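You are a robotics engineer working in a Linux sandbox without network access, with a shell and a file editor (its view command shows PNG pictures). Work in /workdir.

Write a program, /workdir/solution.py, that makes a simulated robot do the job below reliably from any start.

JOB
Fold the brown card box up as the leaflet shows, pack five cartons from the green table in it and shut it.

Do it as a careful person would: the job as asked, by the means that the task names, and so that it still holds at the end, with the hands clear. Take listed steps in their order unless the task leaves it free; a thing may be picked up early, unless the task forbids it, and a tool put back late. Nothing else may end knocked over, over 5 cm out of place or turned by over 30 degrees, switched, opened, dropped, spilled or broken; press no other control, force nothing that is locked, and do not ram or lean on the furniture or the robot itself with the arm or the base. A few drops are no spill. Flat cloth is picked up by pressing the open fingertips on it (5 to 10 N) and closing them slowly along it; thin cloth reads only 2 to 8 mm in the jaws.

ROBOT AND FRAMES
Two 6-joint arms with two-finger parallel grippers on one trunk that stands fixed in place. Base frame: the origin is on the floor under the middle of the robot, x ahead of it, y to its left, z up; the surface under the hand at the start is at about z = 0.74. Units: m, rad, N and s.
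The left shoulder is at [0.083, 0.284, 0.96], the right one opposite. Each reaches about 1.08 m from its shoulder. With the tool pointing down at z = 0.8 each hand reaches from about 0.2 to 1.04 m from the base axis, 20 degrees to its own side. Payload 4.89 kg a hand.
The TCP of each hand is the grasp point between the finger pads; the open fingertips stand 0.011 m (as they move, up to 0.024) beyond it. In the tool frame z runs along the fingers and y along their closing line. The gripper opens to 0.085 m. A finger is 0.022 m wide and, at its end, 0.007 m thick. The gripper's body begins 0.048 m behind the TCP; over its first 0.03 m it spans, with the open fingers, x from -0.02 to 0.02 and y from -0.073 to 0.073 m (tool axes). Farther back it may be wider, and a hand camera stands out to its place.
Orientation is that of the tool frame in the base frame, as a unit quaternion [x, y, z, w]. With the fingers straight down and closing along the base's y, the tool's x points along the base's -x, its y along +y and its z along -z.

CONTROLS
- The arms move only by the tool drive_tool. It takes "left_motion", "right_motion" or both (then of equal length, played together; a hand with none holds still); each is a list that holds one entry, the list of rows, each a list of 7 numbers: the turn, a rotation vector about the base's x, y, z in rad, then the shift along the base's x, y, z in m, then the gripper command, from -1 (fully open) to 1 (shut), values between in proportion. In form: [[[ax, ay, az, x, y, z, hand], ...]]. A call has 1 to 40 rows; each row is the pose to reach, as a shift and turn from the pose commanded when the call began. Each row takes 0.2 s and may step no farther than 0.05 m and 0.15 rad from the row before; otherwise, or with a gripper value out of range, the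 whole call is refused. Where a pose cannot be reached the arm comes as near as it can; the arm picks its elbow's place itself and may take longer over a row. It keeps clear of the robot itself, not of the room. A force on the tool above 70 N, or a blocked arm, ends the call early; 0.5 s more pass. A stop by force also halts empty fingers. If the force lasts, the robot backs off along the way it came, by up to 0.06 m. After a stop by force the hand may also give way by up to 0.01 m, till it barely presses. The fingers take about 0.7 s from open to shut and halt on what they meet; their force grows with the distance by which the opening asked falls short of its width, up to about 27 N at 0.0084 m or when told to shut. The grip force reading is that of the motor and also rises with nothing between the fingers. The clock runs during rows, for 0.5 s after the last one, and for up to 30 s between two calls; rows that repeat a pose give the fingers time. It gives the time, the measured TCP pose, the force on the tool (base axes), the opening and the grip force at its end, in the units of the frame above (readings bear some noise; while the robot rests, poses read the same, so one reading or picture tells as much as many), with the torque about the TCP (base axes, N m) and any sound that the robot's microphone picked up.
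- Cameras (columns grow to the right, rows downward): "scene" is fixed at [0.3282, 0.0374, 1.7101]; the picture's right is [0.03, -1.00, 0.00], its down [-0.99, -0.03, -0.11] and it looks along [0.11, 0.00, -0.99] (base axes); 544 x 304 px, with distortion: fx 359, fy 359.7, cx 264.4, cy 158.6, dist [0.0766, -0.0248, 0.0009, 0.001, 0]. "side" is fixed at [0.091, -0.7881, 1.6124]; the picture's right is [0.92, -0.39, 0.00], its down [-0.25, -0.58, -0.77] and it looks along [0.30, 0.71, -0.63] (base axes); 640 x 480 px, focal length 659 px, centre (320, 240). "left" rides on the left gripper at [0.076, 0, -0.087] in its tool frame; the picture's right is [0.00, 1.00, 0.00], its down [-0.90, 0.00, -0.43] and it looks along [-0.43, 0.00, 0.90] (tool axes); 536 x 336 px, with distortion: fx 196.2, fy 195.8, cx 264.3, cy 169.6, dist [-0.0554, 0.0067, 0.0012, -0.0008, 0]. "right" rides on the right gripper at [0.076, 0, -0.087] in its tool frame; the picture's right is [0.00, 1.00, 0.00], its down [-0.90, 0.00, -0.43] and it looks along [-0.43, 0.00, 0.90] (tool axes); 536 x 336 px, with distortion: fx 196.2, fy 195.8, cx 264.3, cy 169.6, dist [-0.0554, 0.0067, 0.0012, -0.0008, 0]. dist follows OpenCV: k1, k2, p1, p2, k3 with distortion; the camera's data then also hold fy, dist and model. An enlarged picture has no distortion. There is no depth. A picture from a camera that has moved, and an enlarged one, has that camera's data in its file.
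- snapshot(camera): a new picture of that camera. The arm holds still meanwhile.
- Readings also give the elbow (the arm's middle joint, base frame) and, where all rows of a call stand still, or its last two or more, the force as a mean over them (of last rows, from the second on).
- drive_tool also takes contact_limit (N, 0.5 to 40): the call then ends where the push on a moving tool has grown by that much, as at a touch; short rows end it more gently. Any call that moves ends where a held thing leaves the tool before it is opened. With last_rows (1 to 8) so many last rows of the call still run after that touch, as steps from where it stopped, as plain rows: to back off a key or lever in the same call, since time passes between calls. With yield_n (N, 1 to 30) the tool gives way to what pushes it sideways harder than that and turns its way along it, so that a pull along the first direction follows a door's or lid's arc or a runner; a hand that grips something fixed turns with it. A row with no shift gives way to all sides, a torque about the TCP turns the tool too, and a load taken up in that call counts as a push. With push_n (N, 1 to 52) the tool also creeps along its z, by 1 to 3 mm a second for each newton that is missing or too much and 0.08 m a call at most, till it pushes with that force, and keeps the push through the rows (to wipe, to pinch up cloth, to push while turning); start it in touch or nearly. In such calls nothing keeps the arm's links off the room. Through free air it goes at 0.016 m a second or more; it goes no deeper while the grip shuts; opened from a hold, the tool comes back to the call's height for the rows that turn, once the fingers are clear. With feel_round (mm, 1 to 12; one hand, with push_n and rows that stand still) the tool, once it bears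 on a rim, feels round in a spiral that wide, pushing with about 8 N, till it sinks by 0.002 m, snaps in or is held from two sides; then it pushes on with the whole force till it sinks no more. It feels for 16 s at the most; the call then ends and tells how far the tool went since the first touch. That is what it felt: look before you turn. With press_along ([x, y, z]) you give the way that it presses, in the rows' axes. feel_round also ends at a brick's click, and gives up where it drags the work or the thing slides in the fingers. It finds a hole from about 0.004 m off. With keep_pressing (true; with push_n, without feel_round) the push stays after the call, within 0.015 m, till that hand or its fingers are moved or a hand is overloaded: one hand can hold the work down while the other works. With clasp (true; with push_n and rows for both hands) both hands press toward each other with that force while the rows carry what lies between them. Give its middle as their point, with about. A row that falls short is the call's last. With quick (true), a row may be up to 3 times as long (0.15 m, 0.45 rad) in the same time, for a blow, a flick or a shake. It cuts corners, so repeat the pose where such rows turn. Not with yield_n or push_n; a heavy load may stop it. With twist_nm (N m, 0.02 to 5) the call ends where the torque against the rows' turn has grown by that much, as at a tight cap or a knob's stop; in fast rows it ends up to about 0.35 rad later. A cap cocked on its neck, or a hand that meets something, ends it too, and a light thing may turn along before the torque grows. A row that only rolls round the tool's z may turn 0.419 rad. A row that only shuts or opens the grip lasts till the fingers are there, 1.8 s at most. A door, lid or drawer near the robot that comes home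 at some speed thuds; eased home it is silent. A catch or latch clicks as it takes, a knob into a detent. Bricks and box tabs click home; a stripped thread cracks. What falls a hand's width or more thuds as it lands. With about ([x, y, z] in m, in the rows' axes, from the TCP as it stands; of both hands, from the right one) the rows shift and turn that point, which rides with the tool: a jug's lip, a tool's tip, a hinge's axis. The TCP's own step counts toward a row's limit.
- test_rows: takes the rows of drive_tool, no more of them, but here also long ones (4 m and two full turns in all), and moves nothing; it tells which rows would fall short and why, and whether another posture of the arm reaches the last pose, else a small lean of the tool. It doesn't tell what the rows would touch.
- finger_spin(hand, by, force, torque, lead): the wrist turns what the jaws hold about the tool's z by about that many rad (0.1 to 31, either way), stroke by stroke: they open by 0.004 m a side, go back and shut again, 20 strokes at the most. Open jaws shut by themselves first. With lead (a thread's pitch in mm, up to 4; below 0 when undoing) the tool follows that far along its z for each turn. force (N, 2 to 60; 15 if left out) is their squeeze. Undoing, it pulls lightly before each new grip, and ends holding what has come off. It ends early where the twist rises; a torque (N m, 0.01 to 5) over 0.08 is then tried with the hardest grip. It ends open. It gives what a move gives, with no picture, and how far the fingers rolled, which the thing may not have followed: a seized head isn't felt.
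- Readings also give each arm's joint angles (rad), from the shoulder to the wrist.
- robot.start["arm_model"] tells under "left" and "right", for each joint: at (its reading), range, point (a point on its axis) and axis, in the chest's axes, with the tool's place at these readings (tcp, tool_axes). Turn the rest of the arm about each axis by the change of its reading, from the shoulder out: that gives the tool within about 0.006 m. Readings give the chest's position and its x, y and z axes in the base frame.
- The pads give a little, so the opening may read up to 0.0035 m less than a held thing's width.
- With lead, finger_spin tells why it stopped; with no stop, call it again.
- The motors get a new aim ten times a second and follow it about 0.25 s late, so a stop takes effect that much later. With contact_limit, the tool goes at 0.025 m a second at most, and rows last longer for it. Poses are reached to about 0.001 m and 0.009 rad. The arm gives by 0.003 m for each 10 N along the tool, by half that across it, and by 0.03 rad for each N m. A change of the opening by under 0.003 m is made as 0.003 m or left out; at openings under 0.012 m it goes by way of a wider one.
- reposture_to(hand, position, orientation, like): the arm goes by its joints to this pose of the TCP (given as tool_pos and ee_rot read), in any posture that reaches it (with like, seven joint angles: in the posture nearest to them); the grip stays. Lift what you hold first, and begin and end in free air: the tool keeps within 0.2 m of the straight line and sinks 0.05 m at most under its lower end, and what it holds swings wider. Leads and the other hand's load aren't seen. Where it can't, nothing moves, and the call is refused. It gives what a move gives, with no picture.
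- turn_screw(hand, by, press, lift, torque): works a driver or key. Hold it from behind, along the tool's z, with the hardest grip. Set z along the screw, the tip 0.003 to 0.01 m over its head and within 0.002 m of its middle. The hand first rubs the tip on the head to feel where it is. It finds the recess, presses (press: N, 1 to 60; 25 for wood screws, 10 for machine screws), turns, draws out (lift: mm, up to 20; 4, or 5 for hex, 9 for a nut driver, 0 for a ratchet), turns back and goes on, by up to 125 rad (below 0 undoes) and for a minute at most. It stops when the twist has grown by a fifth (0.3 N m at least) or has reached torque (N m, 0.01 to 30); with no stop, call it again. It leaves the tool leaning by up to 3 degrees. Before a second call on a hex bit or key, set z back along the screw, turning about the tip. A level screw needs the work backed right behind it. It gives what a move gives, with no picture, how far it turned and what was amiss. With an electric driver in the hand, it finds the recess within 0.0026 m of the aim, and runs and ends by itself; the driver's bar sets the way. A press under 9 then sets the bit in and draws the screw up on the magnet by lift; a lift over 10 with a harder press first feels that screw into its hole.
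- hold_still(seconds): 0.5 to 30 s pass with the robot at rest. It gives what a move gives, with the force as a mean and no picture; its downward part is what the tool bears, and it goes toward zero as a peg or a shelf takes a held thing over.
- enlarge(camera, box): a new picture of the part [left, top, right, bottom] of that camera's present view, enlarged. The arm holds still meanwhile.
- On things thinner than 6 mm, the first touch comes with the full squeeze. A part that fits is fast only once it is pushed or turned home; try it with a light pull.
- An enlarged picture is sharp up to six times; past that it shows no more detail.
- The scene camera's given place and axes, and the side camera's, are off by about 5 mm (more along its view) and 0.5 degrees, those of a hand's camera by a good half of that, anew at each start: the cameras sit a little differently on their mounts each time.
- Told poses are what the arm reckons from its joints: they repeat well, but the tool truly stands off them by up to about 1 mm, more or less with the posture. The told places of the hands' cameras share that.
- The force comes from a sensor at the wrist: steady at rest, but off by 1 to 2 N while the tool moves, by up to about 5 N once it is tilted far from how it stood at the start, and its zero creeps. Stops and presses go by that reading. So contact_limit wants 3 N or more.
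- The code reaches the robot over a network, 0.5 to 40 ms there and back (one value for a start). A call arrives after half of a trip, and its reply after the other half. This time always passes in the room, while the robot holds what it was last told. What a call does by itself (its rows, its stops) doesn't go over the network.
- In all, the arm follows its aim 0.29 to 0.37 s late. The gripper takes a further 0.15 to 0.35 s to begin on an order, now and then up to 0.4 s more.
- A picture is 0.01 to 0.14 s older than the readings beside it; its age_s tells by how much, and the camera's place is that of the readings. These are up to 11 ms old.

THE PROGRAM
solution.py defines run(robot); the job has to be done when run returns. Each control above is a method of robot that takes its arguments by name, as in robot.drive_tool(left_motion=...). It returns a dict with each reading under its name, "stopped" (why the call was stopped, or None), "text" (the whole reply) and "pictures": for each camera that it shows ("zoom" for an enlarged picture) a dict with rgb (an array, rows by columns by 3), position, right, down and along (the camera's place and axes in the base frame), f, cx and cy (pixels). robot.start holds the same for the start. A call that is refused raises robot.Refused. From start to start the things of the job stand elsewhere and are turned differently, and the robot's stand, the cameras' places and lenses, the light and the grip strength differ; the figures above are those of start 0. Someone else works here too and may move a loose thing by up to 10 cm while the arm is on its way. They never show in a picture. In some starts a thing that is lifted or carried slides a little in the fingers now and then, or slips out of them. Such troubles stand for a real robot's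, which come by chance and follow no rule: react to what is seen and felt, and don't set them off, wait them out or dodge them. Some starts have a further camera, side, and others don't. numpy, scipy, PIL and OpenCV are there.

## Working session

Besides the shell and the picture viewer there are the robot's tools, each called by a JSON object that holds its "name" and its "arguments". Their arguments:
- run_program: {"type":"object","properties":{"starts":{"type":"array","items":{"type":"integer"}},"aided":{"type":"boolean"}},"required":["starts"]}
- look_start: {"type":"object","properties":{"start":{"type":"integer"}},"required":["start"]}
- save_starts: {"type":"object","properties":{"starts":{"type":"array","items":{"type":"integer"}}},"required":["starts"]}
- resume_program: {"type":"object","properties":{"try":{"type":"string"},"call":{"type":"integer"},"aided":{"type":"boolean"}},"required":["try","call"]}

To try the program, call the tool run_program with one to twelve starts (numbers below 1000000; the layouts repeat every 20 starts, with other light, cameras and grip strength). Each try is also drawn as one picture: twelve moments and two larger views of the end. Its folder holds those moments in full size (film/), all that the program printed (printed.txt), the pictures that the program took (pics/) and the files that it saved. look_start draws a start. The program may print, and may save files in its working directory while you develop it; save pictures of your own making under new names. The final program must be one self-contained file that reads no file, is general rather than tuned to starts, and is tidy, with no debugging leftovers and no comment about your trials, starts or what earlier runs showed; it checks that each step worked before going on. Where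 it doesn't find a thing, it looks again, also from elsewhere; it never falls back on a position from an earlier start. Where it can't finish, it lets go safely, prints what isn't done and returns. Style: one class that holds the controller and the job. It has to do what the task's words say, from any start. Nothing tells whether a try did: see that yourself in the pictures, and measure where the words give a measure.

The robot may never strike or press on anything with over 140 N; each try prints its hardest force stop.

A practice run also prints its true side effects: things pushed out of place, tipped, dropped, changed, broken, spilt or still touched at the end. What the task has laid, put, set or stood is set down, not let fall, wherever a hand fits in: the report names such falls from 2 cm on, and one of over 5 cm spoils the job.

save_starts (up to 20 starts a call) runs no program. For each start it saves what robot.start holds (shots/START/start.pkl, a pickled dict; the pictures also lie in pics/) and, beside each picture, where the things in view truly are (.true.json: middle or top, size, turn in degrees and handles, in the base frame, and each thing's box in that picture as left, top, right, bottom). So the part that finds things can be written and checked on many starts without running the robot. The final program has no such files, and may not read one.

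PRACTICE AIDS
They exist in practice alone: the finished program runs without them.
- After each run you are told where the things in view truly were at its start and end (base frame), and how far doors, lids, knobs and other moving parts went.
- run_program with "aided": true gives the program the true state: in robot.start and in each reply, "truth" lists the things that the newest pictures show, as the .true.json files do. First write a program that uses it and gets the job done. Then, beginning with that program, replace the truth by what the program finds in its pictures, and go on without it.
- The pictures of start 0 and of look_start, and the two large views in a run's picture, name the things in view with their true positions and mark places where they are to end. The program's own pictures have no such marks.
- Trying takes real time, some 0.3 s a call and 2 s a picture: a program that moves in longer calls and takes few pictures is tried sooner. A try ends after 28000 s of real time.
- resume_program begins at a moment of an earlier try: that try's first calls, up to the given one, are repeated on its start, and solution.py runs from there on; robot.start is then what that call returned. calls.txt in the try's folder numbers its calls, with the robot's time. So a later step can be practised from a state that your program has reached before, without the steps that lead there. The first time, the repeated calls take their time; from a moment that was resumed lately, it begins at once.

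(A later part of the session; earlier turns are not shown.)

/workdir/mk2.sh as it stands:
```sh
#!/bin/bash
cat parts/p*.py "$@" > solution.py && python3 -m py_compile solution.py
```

```bash
cd /workdir
./lg 035_start14 | cut -c1-230; ls runs/035_start14 | head -20
```

```text
== <lambda> at call 0
   fit v3 ['s'] share 0.95 moved 1.9 err [-6.0 -7.8] -0.36 tilt 0  (0.1s)
== calibrate at call 4
   fit v6 ['s'] share 0.95 moved 1.9 err [-6.0 -7.8] -0.37 tilt 0  (0.1s)
   fit v7 ['r'] share 0.83 moved 8.7 err [0.4 -2.0] -0.08 tilt 0  (0.1s)
#12 t=14 feel_table:548 |r [-0 1 3] e[-0.1 0.6 20.7] F[1 0 1] w0.0 STOP stopped in row 14 (right hand): the force on the tool changed by as much as was asked; the commanded pose now lies on the row's line, as far along as the tool
#13 t=16 feel_table:551 |r [-0 1 3] e[0.0 0.0 1.9] F[1 -0 5] w0.0
   fit v14 ['r', 'r', 'r', 'l', 'l', 'l', 's'] share 0.95 moved 1.1 err [-0.1 -1.1] -0.26 tilt 0  (0.8s)
   mounts [1.6 -3.3 4.2][0.17 0.22 -0.15] [1.1 1.4 9.4][-0.06 -0.01 -0.17] [1.1 1.2 1.7][0.26 -0.15 0.05] table 739.82
   fit v14 ['r'] share 0.97 moved 0.2 err [-0.0 -1.3] -0.31 tilt 0  (0.0s)
   fit v14 ['r'] share 0.93 moved 0.7 err [0.2 -1.8] -0.22 tilt 0  (0.0s)
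   fit v14 ['r'] share 0.92 moved 0.6 err [0.3 -1.5] -0.23 tilt 0  (0.0s)
   fit v14 ['l'] share 0.97 moved 0.5 err [-0.3 -0.6] -0.25 tilt 0  (0.0s)
   fit v14 ['l'] share 0.93 moved 0.6 err [-0.5 -0.7] -0.31 tilt 0  (0.0s)
   fit v14 ['l'] share 0.90 moved 0.6 err [-0.6 -0.7] -0.29 tilt 0  (0.0s)
   fit v14 ['s'] share 0.95 moved 0.0 err [-0.2 -1.1] -0.26 tilt 0  (0.0s)
== arrange at call 28
   fit v17 ['s'] share 0.95 moved 1.0 err [-0.1 -1.1] -0.26 tilt 0  (0.1s)
   cartons [602 -372] [484 218] [626 -258] [656 240] [652 136] edge 352.0 work None
#34 t=60 pick_carton:897 |r [192 70 70] F[0 -0 1] w46.0
   carton v18 score 0.83 at [624 -258] moved [-2.0 0.0] err [0.0 0.0] 1 z 0.751 tilt 0
#37 t=63 pick_carton:902 |r [192 68 10] F[-0 0 -1] w22.8
#40 t=69 let_go:910 |r [239 93 12] F[0 -0 0] w40.3
#41 t=70 let_go:911 |r [239 93 72] F[1 0 -1] w40.3
#43 t=75 pick_carton:897 |l [-303 132 70] F[0 0 0] w46.4
   carton v19 score 0.84 at [657 240] moved [1.0 0.0] err [0.9 0.5] 0 z 0.751 tilt 0
#46 t=78 pick_carton:902 |l [-303 133 10] F[1 0 -0] w22.8
#49 t=84 let_go:910 |l [-343 150 12] F[0 0 0] w40.3
#50 t=85 let_go:911 |l [-343 150 72] F[0 0 -0] w40.3
#52 t=89 pick_carton:897 |l [-293 -41 71] F[0 0 1] w46.0
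   carton v20 score 0.83 at [486 218] moved [2.0 0.0] err [0.3 1.4] -1 z 0.751 tilt 0
#55 t=92 pick_carton:902 |l [-293 -39 10] F[0 0 -0] w22.8
#58 t=98 let_go:910 |l [-371 -60 12] F[0 -0 0] w40.3
#59 t=99 let_go:911 |l [-371 -60 72] F[0 0 -0] w40.3
#61 t=103 pick_carton:897 |l [-200 121 71] F[0 1 0] w46.4
   carton v21 score 0.84 at [654 136] moved [2.0 0.0] err [1.0 0.3] 0 z 0.751 tilt 0
#64 t=107 pick_carton:902 |l [-200 124 11] F[-0 0 2] w22.8
#67 t=113 let_go:910 |l [-324 254 12] F[0 0 0] w40.3
#68 t=114 let_go:911 |l [-324 253 72] F[0 0 -0] w40.3
== sides at call 68
   fit v23 ['l', 'r'] share 0.85 moved 0.4 err [0.2 -1.0] -0.24 tilt 0  (0.1s)
#73 t=122 press:271 |l [-32 0 3] e[-0.1 0.0 14.1] F[-4 -7 32] w0.0
#74 t=124 catch_edge:613 |l F[-4 -7 32] |r [98 -1 3] e[3.1 -0.8 1.3] F[11 1 4] w85.5
#75 t=128 catch_edge:622 |l F[-5 -7 32] |r [95 -1 18] e[2.8 -1.1 -0.5] F[9 3 -0] w85.5
#76 t=131 catch_edge:623 |l F[-4 -7 32] |r [105 -1 6] F[1 0 -0] w85.1
#77 t=133 raise_panel:635 |l F[-4 -6 32] |r [98 -1 3] e[3.0 -0.7 0.3] F[10 -0 2] w85.5
#78 t=137 raise_panel:636 |l F[-5 -6 32] |r [83 -1 34] e[2.4 -0.9 1.7] F[8 1 3] w85.5
#79 t=140 raise_panel:637 |l F[-4 -6 31] |r [81 -1 24] F[4 1 2] w55.9
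#80 t=143 raise_panel:638 |l F[-4 -6 31] |r [101 -0 60] F[1 1 0] w55.1
#81 t=145 fold_panel:662 |l F[-4 -6 31] |r [156 -0 53] F[0 1 0] w0.0
#82 t=147 fold_panel:663 |l F[-4 -6 32] |r [157 -0 4] F[0 1 -0] w0.0
#83 t=153 fold_panel:665 |l F[-4 -5 31] |r [72 -0 21] e[3.7 -0.3 4.0] F[11 -2 11] w0.0
#85 t=166 fold_panel:670 |l F[-4 -5 32] |r [116 0 52] F[-0 1 -0] w0.0
   fit v25 ['r', 'l'] share 0.82 moved 0.8 err [-0.3 -1.1] -0.19 tilt 0 rbe=-21 rfe=-21 rs=89 (0.1s)
#91 t=175 press:271 |r [32 -1 3] e[0.2 -0.6 13.7] F[2 -8 36] w0.0
#92 t=177 catch_edge:613 |l [-98 -0 3] e[-2.6 -0.5 1.7] F[-9 -1 5] w85.5 |r F[2 -7 35]
#93 t=178 catch_edge:619 |l [-98 -1 3] e[-3.5 -0.6 1.6] F[-12 1 3] w85.5 |r F[2 -7 35]
#94 t=182 catch_edge:622 |l [-94 -0 19] e[-3.0 -0.2 0.4] F[-8 1 -1] w85.5 |r F[3 -7 36]
#95 t=185 catch_edge:623 |l [-104 -0 7] F[0 0 0] w85.1 |r F[3 -6 36]
#96 t=187 raise_panel:635 |l [-97 -0 3] e[-3.2 -0.5 0.6] F[-9 -1 2] w85.5 |r F[3 -6 35]
#97 t=192 raise_panel:636 |l [-82 -0 35] e[-1.9 -0.3 2.1] F[-7 0 3] w85.5 |r F[3 -6 36]
#98 t=195 raise_panel:637 |l [-80 -0 25] e[-0.6 -0.3 1.3] F[-3 0 2] w55.9 |r F[3 -5 35]
#99 t=197 raise_panel:638 |l [-99 0 61] F[0 0 -0] w55.1 |r F[3 -5 35]
#100 t=200 fold_panel:662 |l [-156 0 53] F[0 0 0] w0.0 |r F[3 -5 35]
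#101 t=201 fold_panel:663 |l [-157 0 4] F[-0 0 0] w0.0 |r F[3 -5 35]
#102 t=208 fold_panel:665 |l [-71 1 21] e[-2.9 0.4 4.5] F[-11 0 10] w0.0 |r F[3 -4 35]
#104 t=220 fold_panel:670 |l [-117 0 54] F[0 0 -0] w0.0 |r F[4 -4 35]
   fit v26 ['r'] share 0.93 moved 1.2 err [-0.0 -1.9] -0.11 tilt 0 lbe=-20 ls=89 rbe=-21 rs=89 (0.1s)
   measure {('side', 1): 90.0, ('side', -1): 90.0} err [-0.0 -1.9] -0.11 tilt 0 lbe=-20 ls=89 rbe=-21 rs=89
== arrange at call 108
   fit v29 ['s'] share 0.93 moved 0.7 err [-0.1 -1.1] -0.39 tilt 0 rbe=-21 rfe=-21 rs=89 (0.1s)
   cartons [460 296] [602 -372] [650 -304] [776 270] [668 280] edge 360.0 work [540. -40.   0.]
   fit v30 ['r'] share 0.63 moved 1.0 err [0.6 -1.5] -0.12 tilt 0 ls=89 rbe=-21 rfe=-21 rs=89 (0.1s)
!! FAILED the box has moved
#116 t=241 retreat:280 |l [-529 -92 223] F[-0 1 -0] w85.1 |r [97 -1 138] F[-0 1 1] w23.9
#117 t=243 retreat:281 |l [-529 -92 223] F[-0 1 -0] w85.1 |r [97 -1 150] F[0 0 0] w23.9
   fit v33 ['s'] share 0.93 moved 0.7 err [-0.1 -1.1] -0.38 tilt 0 rbe=-21 rfe=-21 rs=89 (0.1s)
   cartons [460 296] [602 -372] [650 -304] [776 270] [668 280] [714 276] edge 360.0 work [540. -40.   0.]
   fit v34 ['r'] share 0.63 moved 1.0 err [0.6 -1.5] -0.13 tilt 0 ls=89 rbe=-21 rfe=-21 rs=89 (0.1s)
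!! FAILED the box has moved
#125 t=254 retreat:280 |l [-529 -92 224] F[-0 0 -0] w85.1 |r [97 0 139] F[1 0 0] w24.3
#126 t=256 retreat:281 |l [-529 -92 224] F[0 0 -0] w85.1 |r [97 -0 150] F[0 1 0] w24.3
   fit v37 ['s'] share 0.93 moved 0.7 err [-0.1 -1.1] -0.39 tilt 0 rbe=-21 rfe=-21 rs=89 (0.1s)
   cartons [460 296] [602 -372] [650 -304] [776 270] [668 280] edge 360.0 work [540. -40.   0.]
   fit v38 ['r'] share 0.71 moved 1.1 err [0.7 -1.7] -0.15 tilt 0 ls=89 rbe=-21 rfe=-21 rs=89 (0.1s)
#135 t=269 drag_box:991 |r [97 1 23] F[1 1 0] w2.7
#136 t=273 drag_box:993 |r [-27 95 24] F[0 1 0] w2.7
#137 t=275 drag_box:995 |r [97 -0 24] F[1 -0 1] w20.1
#138 t=276 drag_box:996 |r [97 0 84] F[1 -0 -0] w20.1
   fit v41 ['s'] share 0.92 moved 0.8 err [-0.2 -0.3] -0.03 tilt 0 lfe=-20 (0.1s)
   cartons [602 -372] [460 296] [650 -304] [668 280] [774 270] edge 360.0 work [540. -40.   0.]
== ears at call 142
   fit v43 ['l', 'r'] share 0.91 moved 0.7 err [-0.6 -1.0] -0.19 tilt 0 lbe=-20 ls=88 rbe=-21 rfe=-21 rs=89 (0.1s)
#147 t=290 press:271 |l [1 76 7] e[0.5 -0.9 12.0] F[-6 1 30] w85.5
#148 t=296 fold_ears:705 |l F[-5 1 30] |r [59 -31 12] F[-0 -1 0] w0.0
#150 t=306 fold_ears:708 |l F[-3 -2 30] |r [67 -82 12] F[1 -0 0] w0.0
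#153 t=315 fold_ears:705 |l F[-2 -3 29] |r [-57 -31 11] F[0 -2 1] w0.0
#155 t=325 fold_ears:708 |l F[-3 -2 30] |r [-65 -83 12] e[1.4 -0.4 -0.3] F[1 1 -0] w0.0
   fit v45 ['r', 'l'] share 0.94 moved 1.6 err [-0.6 0.6] -0.05 tilt 0 lfe=79 ls=86 rbe=-21 rfe=80 rs=86 (0.1s)
#161 t=335 press:271 |r [1 -76 7] e[1.1 0.8 11.4] F[-5 3 32] w85.5
#162 t=341 fold_ears:705 |l [65 21 11] F[-0 1 -0] w0.0 |r F[-5 3 32]
#164 t=351 fold_ears:708 |l [66 83 11] F[1 -1 0] w0.0 |r F[-5 3 32]
#167 t=361 fold_ears:705 |l [-66 20 11] F[1 -1 0] w0.0 |r F[-4 3 32]
#169 t=371 fold_ears:708 |l [-66 82 11] F[0 -0 -0] w0.0 |r F[-2 -0 32]
   fit v46 ['r'] share 0.88 moved 0.5 err [-0.9 0.0] 0.02 tilt 0 lbe=88 lfe=79 ls=83 rbe=88 rfe=79 rs=84 (0.1s)
   measure {('ear', 1, 1): 87.0, ('ear', 1, -1): 78.0, ('ear', -1, 1): 87.0, ('ear', -1, -1): 75.0} err [-0.9 0.0] 0.02 tilt 0 lbe=88 lfe=79 ls=83 rbe=88 rfe=79 rs=84
== front at call 173
   fit v48 ['l', 'r'] share 0.70 moved 1.2 err [-0.4 -1.1] -0.12 tilt 0 lbe=88 lfe=79 ls=83 rbe=88 rfe=79 rs=84 (0.1s)
#178 t=389 press:271 |l [0 39 9] e[0.4 -0.8 14.9] F[-7 0 37] w0.0
#181 t=396 square_sides:736 |l F[-6 -0 37] |r [110 -15 28] e[2.6 -0.2 0.2] F[6 -2 -2] w0.0
#182 t=397 square_sides:737 |l F[-5 -1 36] |r [123 -15 32] F[1 -1 0] w0.0
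#185 t=404 square_sides:736 |l F[-3 -1 36] |r [-108 -15 27] F[-2 -1 -0] w0.0
#186 t=406 square_sides:737 |l F[-3 -1 36] |r [-121 -15 32] F[2 -1 -0] w0.0
#189 t=414 catch_edge:613 |l F[-2 -1 36] |r [1 -106 2] e[0.8 -3.4 1.1] F[-0 -9 4] w85.5
#190 t=415 catch_edge:619 |l F[-2 0 36] |r [1 -105 2] e[0.9 -4.3 1.0] F[0 -14 4] w85.5
#191 t=419 catch_edge:622 |l F[-2 2 36] |r [1 -103 19] e[1.0 -2.9 0.2] F[1 -10 1] w85.5
#192 t=422 catch_edge:623 |l F[-2 2 36] |r [1 -111 5] F[0 -0 1] w84.7
#193 t=424 raise_front:749 |l F[-1 3 36] |r [1 -104 3] e[0.9 -3.4 0.6] F[1 -12 2] w85.5
#194 t=430 raise_front:750 |l F[-1 3 36] |r [1 -34 86] F[1 -2 0] w42.6
#196 t=435 raise_front:753 |l F[-1 3 36] |r [0 -82 55] F[0 -1 0] w84.7
#199 t=444 roll_front_over:761 |l F[0 -0 35] |r [0 -54 82] F[1 -4 -1] w0.0
#200 t=446 roll_front_over:765 |l F[0 0 35] |r [1 -21 62] F[2 -3 3] w0.0
#201 t=449 roll_front_over:765 |l F[0 0 35] |r [1 -29 61] F[1 -1 4] w0.0
#202 t=451 roll_front_over:765 |l F[0 -0 35] |r [1 -39 60] e[0.9 0.5 1.7] F[2 -1 4] w0.0
#203 t=453 roll_front_over:765 |l F[1 -0 34] |r [1 -36 54] e[0.7 -2.4 8.0] F[-6 -12 19] w0.0
#204 t=455 roll_front_over:765 |l F[2 1 34] |r [4 -26 52] e[3.4 -4.9 16.1] F[-3 -20 39] w0.0
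#205 t=458 roll_front_over:765 |l F[0 1 35] |r [1 -16 27] e[1.2 1.2 2.1] F[1 1 4] w0.0
#206 t=459 press_home:773 |l [3 40 9] e[2.9 0.4 18.5] F[-2 3 45] w0.0 |r F[1 1 3]
#207 t=461 press_home:774 |l F[-2 3 45] |r [1 -12 4] F[0 2 2] w0.0
#208 t=467 press_home:775 |l F[-1 -8 44] |r [0 -37 5] e[0.1 7.6 -1.0] F[2 23 -2] w0.0
#209 t=468 press_home:776 |l F[-1 -7 44] |r [1 -30 6] F[0 -1 1] w0.0
#210 t=470 press_home:778 |l F[-1 -7 44] |r [1 -51 60] F[1 -1 -0] w0.0
#211 t=476 press_home:779 |l F[1 -7 43] |r [1 -50 48] e[0.5 0.7 11.8] F[-8 -1 31] w0.0 TXT heard: click, click
#212 t=478 press_home:780 |l F[-1 -6 44] |r [1 -52 61] F[0 -1 0] w0.0
   fit v49 ['r'] share 0.96 moved 0.8 err [-0.6 -0.5] 0.11 tilt 0 fw=89 iw=94 lbe=88 ls=89 rbe=88 rs=89 wt=86 (0.0s)
   measure {'front': 91.0} err [-0.6 -0.5] 0.11 tilt 0 fw=89 iw=94 lbe=88 ls=89 rbe=88 rs=89 wt=86
== lid_panels at call 216
   fit v51 ['r', 'l'] share 0.71 moved 1.0 err [-0.7 0.5] -0.18 tilt 0 lbe=88 ls=89 rbe=88 wt=86 (0.2s)
#221 t=495 press:271 |r [-35 112 7] e[0.3 -0.2 16.3] F[-7 -4 37] w0.0
#222 t=498 catch_edge:613 |l [86 162 3] e[3.8 -0.7 1.9] F[13 -0 2] w85.5 |r F[-7 -4 38]
#223 t=502 catch_edge:622 |l [83 162 18] e[2.7 -0.5 1.6] F[10 -0 1] w85.5 |r F[-7 -4 38]
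#224 t=504 catch_edge:623 |l [92 163 7] F[1 -1 0] w85.1 |r F[-7 -4 38]
#225 t=506 raise_panel:635 |l [86 163 4] e[3.2 -0.3 1.9] F[14 -2 1] w85.5 |r F[-7 -4 38]
#226 t=511 raise_panel:636 |l [74 163 28] e[1.7 -0.2 2.6] F[9 -1 4] w85.5 |r F[-7 -4 37]
#227 t=514 raise_panel:637 |l [71 163 17] F[4 -1 2] w55.9 |r F[-7 -4 38]
#228 t=516 raise_panel:638 |l [90 162 45] F[1 -0 0] w55.1 |r F[-7 -4 38]
#229 t=518 fold_panel:662 |l [143 162 46] F[0 -1 0] w0.0 |r F[-7 -4 38]
#230 t=519 fold_panel:663 |l [143 163 4] F[1 -1 1] w0.0 |r F[-7 -4 38]
#231 t=526 fold_panel:665 |l [70 162 12] e[-0.2 -0.5 1.7] F[1 -0 3] w0.0 |r F[-6 -4 38]
#233 t=538 fold_panel:670 |l [112 162 45] F[0 -1 -0] w0.0 |r F[-6 -4 38]
   fit v53 ['r', 'l'] share 0.72 moved 0.1 err [-0.9 0.1] -0.16 tilt 0 lbe=88 rbe=88 rlw=97 rs=89 wt=86 (0.1s)
#239 t=546 press:271 |r [36 112 8] e[0.9 0.0 16.5] F[-9 -5 35] w0.0
#240 t=548 catch_edge:613 |l [-85 163 3] e[-2.3 -0.0 1.7] F[-5 -1 5] w85.5 |r F[-8 -5 35]
#241 t=549 catch_edge:619 |l [-85 163 3] e[-4.1 -0.2 1.4] F[-11 2 7] w85.5 |r F[-7 -5 35]
#242 t=554 catch_edge:622 |l [-81 163 15] e[-2.8 0.3 -1.0] F[-6 2 -2] w85.5 |r F[-4 -4 34]
#243 t=556 catch_edge:623 |l [-90 163 6] F[1 -0 0] w85.1 |r F[-4 -4 34]
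#244 t=558 raise_panel:635 |l [-83 162 3] e[-2.5 -0.7 0.6] F[-7 0 3] w85.5 |r F[-3 -4 34]
#245 t=563 raise_panel:636 |l [-72 163 26] e[-2.6 -0.2 0.8] F[-8 -1 3] w85.5 |r F[-3 -4 34]
#246 t=566 raise_panel:637 |l [-70 163 17] F[-2 1 1] w55.5 |r F[-3 -4 34]
#247 t=568 raise_panel:638 |l [-89 162 45] F[1 0 -1] w55.1 |r F[-3 -4 34]
#248 t=570 fold_panel:662 |l [-145 163 45] F[2 -0 -0] w0.0 |r F[-3 -4 34]
#249 t=571 fold_panel:663 |l [-145 163 4] F[1 0 0] w0.0 |r F[-3 -3 35]
#250 t=578 fold_panel:665 |l [-70 163 11] F[-0 -1 3] w0.0 |r F[-3 -4 34]
#252 t=589 fold_panel:670 |l [-113 162 45] F[1 -0 -0] w0.0 |r F[-2 -4 34]
   fit v55 ['r', 'l'] share 0.76 moved 1.8 err [0.0 0.5] 0.03 tilt 0 lbe=88 llw=95 ls=89 rbe=88 rlw=97 wt=86 (0.2s)
#258 t=600 press:271 |r [1 110 7] e[1.1 -0.1 16.4] F[-7 -4 38] w0.0
#259 t=602 catch_edge:613 |l [-1 192 3] e[-0.6 2.5 1.7] F[1 8 4] w85.5 |r F[-7 -4 38]
#260 t=602 catch_edge:619 |l [-1 192 3] e[-0.6 3.5 1.5] F[1 12 5] w85.5 |r F[-7 -5 38]
#261 t=606 catch_edge:622 |l [-1 191 16] e[-0.8 4.3 -0.1] F[2 15 0] w85.5 |r F[-7 -6 38]
#262 t=609 catch_edge:623 |l [-0 198 7] F[1 -1 -0] w85.1 |r F[-6 -5 38]
#263 t=611 raise_panel:635 |l [-1 192 3] e[-0.6 3.7 0.6] F[-1 12 2] w85.5 |r F[-7 -5 38]
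#264 t=616 raise_panel:636 |l [-1 181 28] e[-0.6 3.5 2.2] F[-0 11 4] w85.5 |r F[-6 -6 38]
#265 t=623 raise_panel:637 |l [-0 185 31] e[-0.1 6.9 12.8] F[-6 24 32] w61.6 |r F[-4 -7 37]
#266 t=626 raise_panel:638 |l [-0 196 47] F[1 -0 -0] w55.5 |r F[-5 -7 38]
#267 t=628 fold_panel:662 |l [-0 250 46] F[1 -1 -0] w0.0 |r F[-5 -7 38]
#268 t=629 fold_panel:663 |l [0 251 4] F[0 -1 0] w0.0 |r F[-5 -7 38]
#269 t=634 fold_panel:665 |l [1 195 27] F[1 4 1] w0.0 |r F[-5 -7 38]
#271 t=642 fold_panel:670 |l [1 218 46] F[1 -1 -1] w0.0 |r F[-5 -7 38]
   fit v56 ['r'] share 0.51 moved 0.3 err [-1.0 0.9] 0.03 tilt 0 lbe=88 llw=95 ls=89 flap=66 rbe=88 rlw=97 rs=89 (0.1s)
!! FAILED the box has moved
#276 t=654 retreat:280 |l [-123 488 223] F[0 -0 -0] w84.7 |r [1 204 151] F[-0 -1 0] w85.1
#277 t=656 retreat:281 |l [-123 488 223] F[1 -1 -0] w84.7 |r [1 204 151] F[-0 -0 0] w85.1
   fit v59 ['s'] share 0.91 moved 1.2 err [-0.5 -0.1] -0.05 tilt 0 fw=89 iw=94 lfe=90 llw=95 flap=66 wt=86 (0.1s)
   cartons [460 296] [602 -372] [650 -304] [776 270] [670 280] edge 360.0 work [540. -40.   0.]
   fit v60 ['r'] share 0.62 moved 0.5 err [-1.0 -0.1] 0.00 tilt 0 lbe=88 llw=95 ls=89 flap=66 rbe=88 rlw=97 rs=89 (0.1s)
!! FAILED the box has moved
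#285 t=669 retreat:280 |l [-124 489 223] F[1 -0 -0] w84.7 |r [-0 204 151] F[0 -0 0] w85.1
#286 t=671 retreat:281 |l [-124 489 223] F[1 -0 -0] w84.7 |r [-0 204 151] F[0 -0 0] w85.1
   fit v63 ['s'] share 0.91 moved 1.2 err [-0.6 -0.1] -0.06 tilt 0 fw=89 iw=94 lfe=90 llw=95 flap=66 wt=86 (0.1s)
   cartons [602 -372] [460 296] [650 -304] [670 280] [774 270] edge 360.0 work [540. -40.   0.]
   fit v64 ['r'] share 0.54 moved 1.3 err [-1.5 -1.1] -0.32 tilt 0 lbe=88 llw=95 ls=89 flap=66 rbe=88 rlw=97 rs=89 (0.1s)
!! FAILED the box has moved
#294 t=684 retreat:280 |l [-124 489 223] F[1 -1 -0] w84.7 |r [-0 204 151] F[0 0 -0] w85.1
#295 t=686 retreat:281 |l [-124 489 223] F[1 -0 -0] w84.7 |r [-0 204 151] F[0 -0 0] w85.1
   fit v67 ['s'] share 0.93 moved 1.3 err [-0.6 -0.1] -0.05 tilt 0 fw=89 iw=94 lfe=90 llw=95 flap=66 wt=86 (0.1s)
   cartons [460 296] [602 -372] [650 -304] [774 270] [670 282] [716 276] edge 360.0 work [540. -40.   0.]
   fit v68 ['r'] share 0.52 moved 1.5 err [-1.3 1.2] -0.14 tilt 0 lbe=88 llw=95 ls=89 flap=66 rbe=88 rlw=97 rs=89 (0.1s)
!! FAILED the box has moved
#303 t=699 retreat:280 |l [-125 489 223] F[0 -1 -0] w84.7 |r [-0 204 152] F[-0 -0 0] w85.1
#304 t=701 retreat:281 |l [-125 489 223] F[0 -1 -0] w84.7 |r [-0 204 152] F[-0 -0 -0] w85.1
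calls.txt
film
film.png
log.txt
pics
printed.txt
solution.py
state_<lambda>_0.pkl
state_arrange_108.pkl
state_arrange_28.pkl
state_calibrate_4.pkl
state_ears_142.pkl
state_front_173.pkl
state_lid_panels_216.pkl
state_sides_68.pkl
v001.pkl
v002.pkl
v003.pkl
v004.pkl
v005.pkl
```

```bash
cd /workdir && ls && cat mk2.sh && wc -l parts/*.py dev.py && cat parts/p0_head.py parts/p1_motion.py
```

```text
__pycache__
col0.py
core.py
dev.py
e1.py
e10.py
e11.py
e12.py
e13.py
e14.py
e15.py
e16.py
e2.py
e3.py
e4.py
e5.py
e6.py
e7.py
e8.py
e9.py
geo0.py
lg
lib.py
m1.png
m2.png
mk.sh
mk2.sh
mont.py
ops.py
ortho.npy
ortho0.py
parts
pics
runs
shots
solution.py
start0
top0.py
vt1.py
vt2.py
vt3.py
#!/bin/bash
cat parts/p*.py "$@" > solution.py && python3 -m py_compile solution.py
   95 parts/p0_head.py
  188 parts/p1_motion.py
  219 parts/p2_vision.py
   99 parts/p3_look.py
  284 parts/p4_fold.py
  207 parts/p5_job.py
   92 dev.py
 1184 total
"""Fold a flat card box, pack five cartons in it and shut it.

Lengths are in mm and fold angles in degrees. The box frame (a, v, z) has its origin on the table under the
middle of the box's floor; a runs along the box and v toward its lid.
"""
import re

import cv2
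import numpy as np
from scipy.optimize import least_squares
from scipy.spatial.transform import Rotation

HANDS = ('left', 'right')
A, V, UP = np.eye(3)
TOOL_DOWN = Rotation.from_quat([0, 1, 0, 0])
CARD = 2.8
MID = CARD / 2
CARTON = np.array([80., 23., 23.])
# Where along the box each carton is set down, with room for the fingers, and where it is then slid to.
SLOTS = ((-62, -62), (-24, -24), (14.5, 0), (38.5, 23.5), (62, 62))
# Outline of the shut fingers' end: (half width across the pads, half thickness, height over the tip).
FINGER_END = np.array([(6.5, 5.8, 0), (9.7, 5.8, 1.3), (11, 5.8, 4.5), (7, 10.8, 6.5), (7, 12.8, 11.5)])


def sind(angle):
    return np.sin(np.radians(angle))


def cosd(angle):
    return np.cos(np.radians(angle))


def wrap(angle, period=2 * np.pi):
    return (angle + period / 2) % period - period / 2


def unit(vector):
    return vector / np.linalg.norm(vector)


def yawed(angle):
    return Rotation.from_euler('z', angle)


def other(hand):
    return HANDS[hand == 'left']


def tip_reach(opening):
    """How far the fingertips stand beyond the TCP at this jaw opening."""
    return np.sqrt(57.2 ** 2 - (opening / 2 - 6) ** 2) - 33


def blank_panels():
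    """Name: (parent, direction away from the parent, place of the crease, convex outlines in the flat blank)."""
    def both(*points):
        return [*points, *[(-a, v) for a, v in points[::-1]]]

    tabs = [[(k * 36, -148), (k * 71, -148), (k * 69, -151.6), (k * 38, -151.6)] for k in (1, -1)]
    panels = {
        'floor': (None, V, 0, [both((96.5, -54.6), (96.5, 54.5))]),
        'front': ('floor', -V, 54.6, [both((98, -100), (98, -54.6))]),
        'top': ('front', -V, 100, [both((94, -106.4), (94, -100))]),
        'inner': ('top', -V, 106.4, [both((91, -148.6), (91, -106.4)), *tabs]),
        'back': ('floor', V, 54.5, [both((96.5, 54.5), (96.5, 99.6))]),
        'lid': ('back', V, 99.6, [both((92.5, 99.6), (92.5, 198.5))]),
        'flap': ('lid', V, 198.5, [both((87, 198.5), (75.5, 236))]),
    }
    wing = [(92.2, 192.5), (129, 178), (129, 147.5), (122, 133), (114, 121), (107, 113), (100, 108), (92.2, 106.5)]
    for k in (1, -1):
        side = [(96.5, -51.5), (141.5, -51.5), (141.5, 51.5), (96.5, 51.5)]
        panels['side', k] = ('floor', k * A, 96.5, [[(k * a, v) for a, v in side]])
        panels['wing', k] = ('lid', k * A, 92.2, [[(k * a, v) for a, v in wing]])
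        for j, end in ((-1, 109), (1, 104.5)):
            ear = [(100, 51.1), (139.7, 51.1), (139.7, end - 20), (130, end), (100, end)]
            panels['ear', k, j] = (('side', k), j * V, 51.1, [[(k * a, j * v) for a, v in ear]])
    return panels


def prism(outline, height):
    return np.array([(a, v, z) for z in (0, height) for a, v in outline], float)


PANELS = blank_panels()
PLATES = [(name, prism(outline, CARD)) for name, panel in PANELS.items() for outline in panel[3]]
CARTON_SOLID = prism(np.array([(1, 1), (-1, 1), (-1, -1), (1, -1)]) * CARTON[:2] / 2, CARTON[2])


class Failed(Exception):
    """A step did not go as planned."""


class BoxPacker:
    """The controller, the vision and the job. A pose is (TCP position, rotation, jaw opening)."""

    def __init__(self, robot):
        self.robot = robot
        self.reply = robot.start
        self.goal = {hand: (*self.measured(hand), min(85., self.opening(hand))) for hand in HANDS}
        self.aim = dict(self.goal)
        self.heard = ''
        self.carrier = None
        self.mount = {camera: np.zeros(6) for camera in ('scene', *HANDS)}
        self.cast = {camera: np.float32([68, 85, 60]) for camera in self.mount}
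        self.table = 740.
        self.front_edge = self.ends = self.table_y = self.back_limit = self.work_place = None
        self.place = np.array([500., 0., 0.])
        self.fold = {}
        self.springy = set()
        self.cartons = []
        self.packed = []

    # ------------------------------------------------------------------ readings and frames

    def measured(self, hand):
        return np.array(self.reply[hand + '_tool_pos']) * 1e3, Rotation.from_quat(self.reply[hand + '_ee_rot'])

    def opening(self, hand):
        return self.reply[hand + '_gripper_width'] * 1e3

    def force(self, hand):
        """The force on a hand, in the box's axes."""
        return yawed(-self.place[2]).apply(self.reply[hand + '_wrist_force'])

    def tip_height(self, hand):
        position, rotation = self.measured(hand)
        return position[2] + rotation.apply(UP)[2] * tip_reach(self.opening(hand)) - self.table

    def way(self, direction):
        """A direction of the box frame in the base frame."""
        return yawed(self.place[2]).apply(direction)

    def hand_on(self, side):
        return 'left' if self.way(side)[1] > 0 else 'right'

    @staticmethod
    def arm_heading(hand, position):
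        """The heading of the arm's plane with the tool at this position."""
        side = 1 if hand == 'left' else -1
        reach = position[:2] - [60, 420 * side]
        return np.arctan2(reach[1], reach[0]) + side * np.arcsin(min(1, 134 / np.linalg.norm(reach)))

    def tilt_and_heading(self, hand, pose):
        """A tool rotation as its tilt from upright and a heading that keeps within the wrist's range."""
        shaft = -pose[1].apply(UP)
        axis = np.cross(UP, shaft)
        size = np.linalg.norm(axis)
        tilt = axis / max(size, 1e-9) * np.arctan2(size, shaft[2])
        nose = -(Rotation.from_rotvec(-tilt) * pose[1]).apply(A)
        arm = self.arm_heading(hand, pose[0])
        return np.r_[tilt, arm + wrap(np.arctan2(nose[1], nose[0]) - arm)]

    def wrist_roll(self, hand, pose):
        return abs(self.tilt_and_heading(hand, pose)[3] - self.arm_heading(hand, pose[0]))

    # ------------------------------------------------------------------ poses

    def tool(self, camera_side, lean_side=V, lean=0.):
        """The rotation with the hand's camera toward one side of the box and the wrist leaning toward a side."""
        side = self.way(camera_side)
        upright = yawed(np.arctan2(side[1], side[0]) - np.pi) * TOOL_DOWN
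        return Rotation.from_rotvec(np.cross(UP, self.way(lean_side)) * np.radians(lean)) * upright

    def leaning(self, hand, side, lean):
        """The rotation whose jaws close toward a side and that leans that way, with the least wrist roll."""
        return min((self.tool(k * np.cross(side, UP), side, lean) for k in (1, -1)),
                   key=lambda rotation: self.wrist_roll(hand, self.at(40 * V, rotation)))

    def at(self, point, rotation, opening=0., finger=None):
        """The pose with the middle of the fingertips, or the pad of the finger on that side, at a point."""
        across = 0 if finger is None else np.sign(rotation.apply(V) @ self.way(finger)) * opening / 2
        tip = self.placed(np.asarray(point, float), self.place)
        return tip - rotation.apply([0, across, tip_reach(opening)]), rotation, opening

    def touching(self, point, normal, rotation, opening=0., finger=None):
        """The pose in which the fingers' end, centred over a point of a face, just touches that face."""
        x, y, z = rotation.inv().apply(self.way(normal))
        return self.at(point + normal * max(FINGER_END @ [abs(x), abs(y), z]), rotation, opening, finger)

    def upright(self, place, height, opening):
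        """The pose with the fingertips straight down at a height over a place (x, y, heading) on the table."""
        return np.r_[place[:2], self.table + height + tip_reach(opening)], yawed(place[2]) * TOOL_DOWN, opening

    def shifted(self, hand, shift, opening=None):
        position, rotation, present = self.goal[hand]
        return position + self.way(shift), rotation, present if opening is None else opening

    def lookout(self, hand, ahead=0.):
        return self.upright((420 + ahead, 450 if hand == 'left' else -450, 0), 220, 85)

    @staticmethod
    def carried(pose, start, end):
        """A pose as it goes along with a thing from one place on the table to another."""
        turn = yawed(end[2] - start[2])
        return turn.apply(pose[0] - [*start[:2], 0]) + [*end[:2], 0], turn * pose[1], pose[2]

    # ------------------------------------------------------------------ motion

    def rows_through(self, ways, step):
        """For each hand, the poses of the rows that lead through its waypoints, in step with the other hand."""
        rows = {hand: [self.goal[hand]] for hand in ways}
        for i in range(max(map(len, ways.values()))):
            legs = {hand: (rows[hand][-1], way[min(i, len(way) - 1)]) for hand, way in ways.items()}
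            turns = {hand: [self.tilt_and_heading(hand, pose) for pose in leg] for hand, leg in legs.items()}
            count = int(np.ceil(max(0.5, *[np.linalg.norm(b[0] - a[0]) / step for a, b in legs.values()],
                                    *[np.linalg.norm(b - a) / 0.13 for a, b in turns.values()]) - 1e-6))
            for hand, (first, last) in legs.items():
                for t in np.arange(1, count + 1) / count:
                    turn = turns[hand][0] * (1 - t) + turns[hand][1] * t
                    rotation = Rotation.from_rotvec(turn[:3]) * yawed(turn[3]) * TOOL_DOWN
                    rows[hand].append((first[0] * (1 - t) + last[0] * t, rotation, last[2]))
        return {hand: poses[1:] for hand, poses in rows.items()}

    def drive(self, rows, **options):
        """One drive call through up to 40 poses a hand."""
        def row(hand, pose):
            turn = (pose[1] * self.aim[hand][1].inv()).as_rotvec()
            return [*map(float, turn), *map(float, (pose[0] - self.aim[hand][0]) / 1e3), float(1 - pose[2] / 42.5)]

        try:
            self.reply = self.robot.drive_tool(
                **{hand + '_motion': [[row(hand, pose) for pose in poses]] for hand, poses in rows.items()}, **options)
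        except self.robot.Refused as refusal:
            raise Failed(f'a move was refused: {refusal}') from None
        self.heard += self.reply['text']
        for hand, poses in rows.items():
            self.aim[hand] = self.goal[hand] = poses[-1]

    def go(self, ways, step=40., wait=0., **options):
        """Move hands through their waypoints, at most step mm a row, and rest there for wait seconds."""
        rows = self.rows_through({hand: way if isinstance(way, list) else [way] for hand, way in ways.items()}, step)
        rows = {hand: poses + poses[-1:] * round(wait / 0.2) for hand, poses in rows.items()}
        while count := min(40, *map(len, rows.values())):
            pressing = {hand: [self.goal[hand]] * count for hand in HANDS if self.aim[hand] is not self.goal[hand]}
            self.drive({**pressing, **{hand: poses[:count] for hand, poses in rows.items()}}, **options)
            stop = self.reply['stopped']
            if stop and 'left the tool' in stop and not self.carrier:
                count = int(re.search(r'row (\d+)', stop).group(1))
                self.aim = {hand: (*self.measured(hand), self.goal[hand][2]) for hand in HANDS}
            elif stop or 'out of reach' in self.reply['text']:
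                self.take_stand()
                if stop and 'contact_limit' in options and 'left the tool' not in stop:
                    return
                raise Failed(stop or 'a pose is out of reach')
            rows = {hand: poses[count:] for hand, poses in rows.items()}

    def take_stand(self):
        """Go on from where the hands really are."""
        self.goal = {hand: (*self.measured(hand), self.goal[hand][2]) for hand in HANDS}
        self.aim = dict(self.goal)

    def rest(self, seconds):
        self.reply = self.robot.hold_still(seconds=seconds)

    def hover(self, poses, height=110.):
        """Rise and cross at a safe height to above the poses, while the jaws take their openings."""
        def raised(pose):
            return np.r_[pose[0][:2], max(pose[0][2], self.table + height + 24)], *pose[1:]

        jaws_move = any(abs(pose[2] - self.goal[hand][2]) > 10 for hand, pose in poses.items())
        self.go({hand: [raised(self.goal[hand]), raised(pose)] for hand, pose in poses.items()}, wait=0.4 + 0.4 * jaws_move)

    def descend(self, poses):
        """Come straight down to the poses, slowly at the end."""
        self.go({hand: [(pose[0] + UP * min(above, self.goal[hand][0][2] - pose[0][2]), *pose[1:])
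                        for above in (300, 36, 18, 6, 0)] for hand, pose in poses.items()})

    def press(self, hand, depth):
        """Hold the card down: the arm's give makes the force."""
        free = self.force(hand)[2]
        self.go({hand: self.shifted(hand, -depth * UP)}, step=4)
        if self.force(hand)[2] - free < 12:
            raise Failed('the hand found nothing to hold down')

    def release(self, hand):
        self.go({hand: self.shifted(hand, 22 * UP)}, step=5)

    def retreat(self):
        """Let go of any card and lift both hands clear."""
        self.go({hand: self.shifted(hand, 3 * UP, max(self.goal[hand][2], 12)) for hand in HANDS}, wait=1)
        self.go({hand: self.shifted(hand, UP * max(0, 150 - self.tip_height(hand))) for hand in HANDS}, step=15, wait=1)
        self.take_stand()
```

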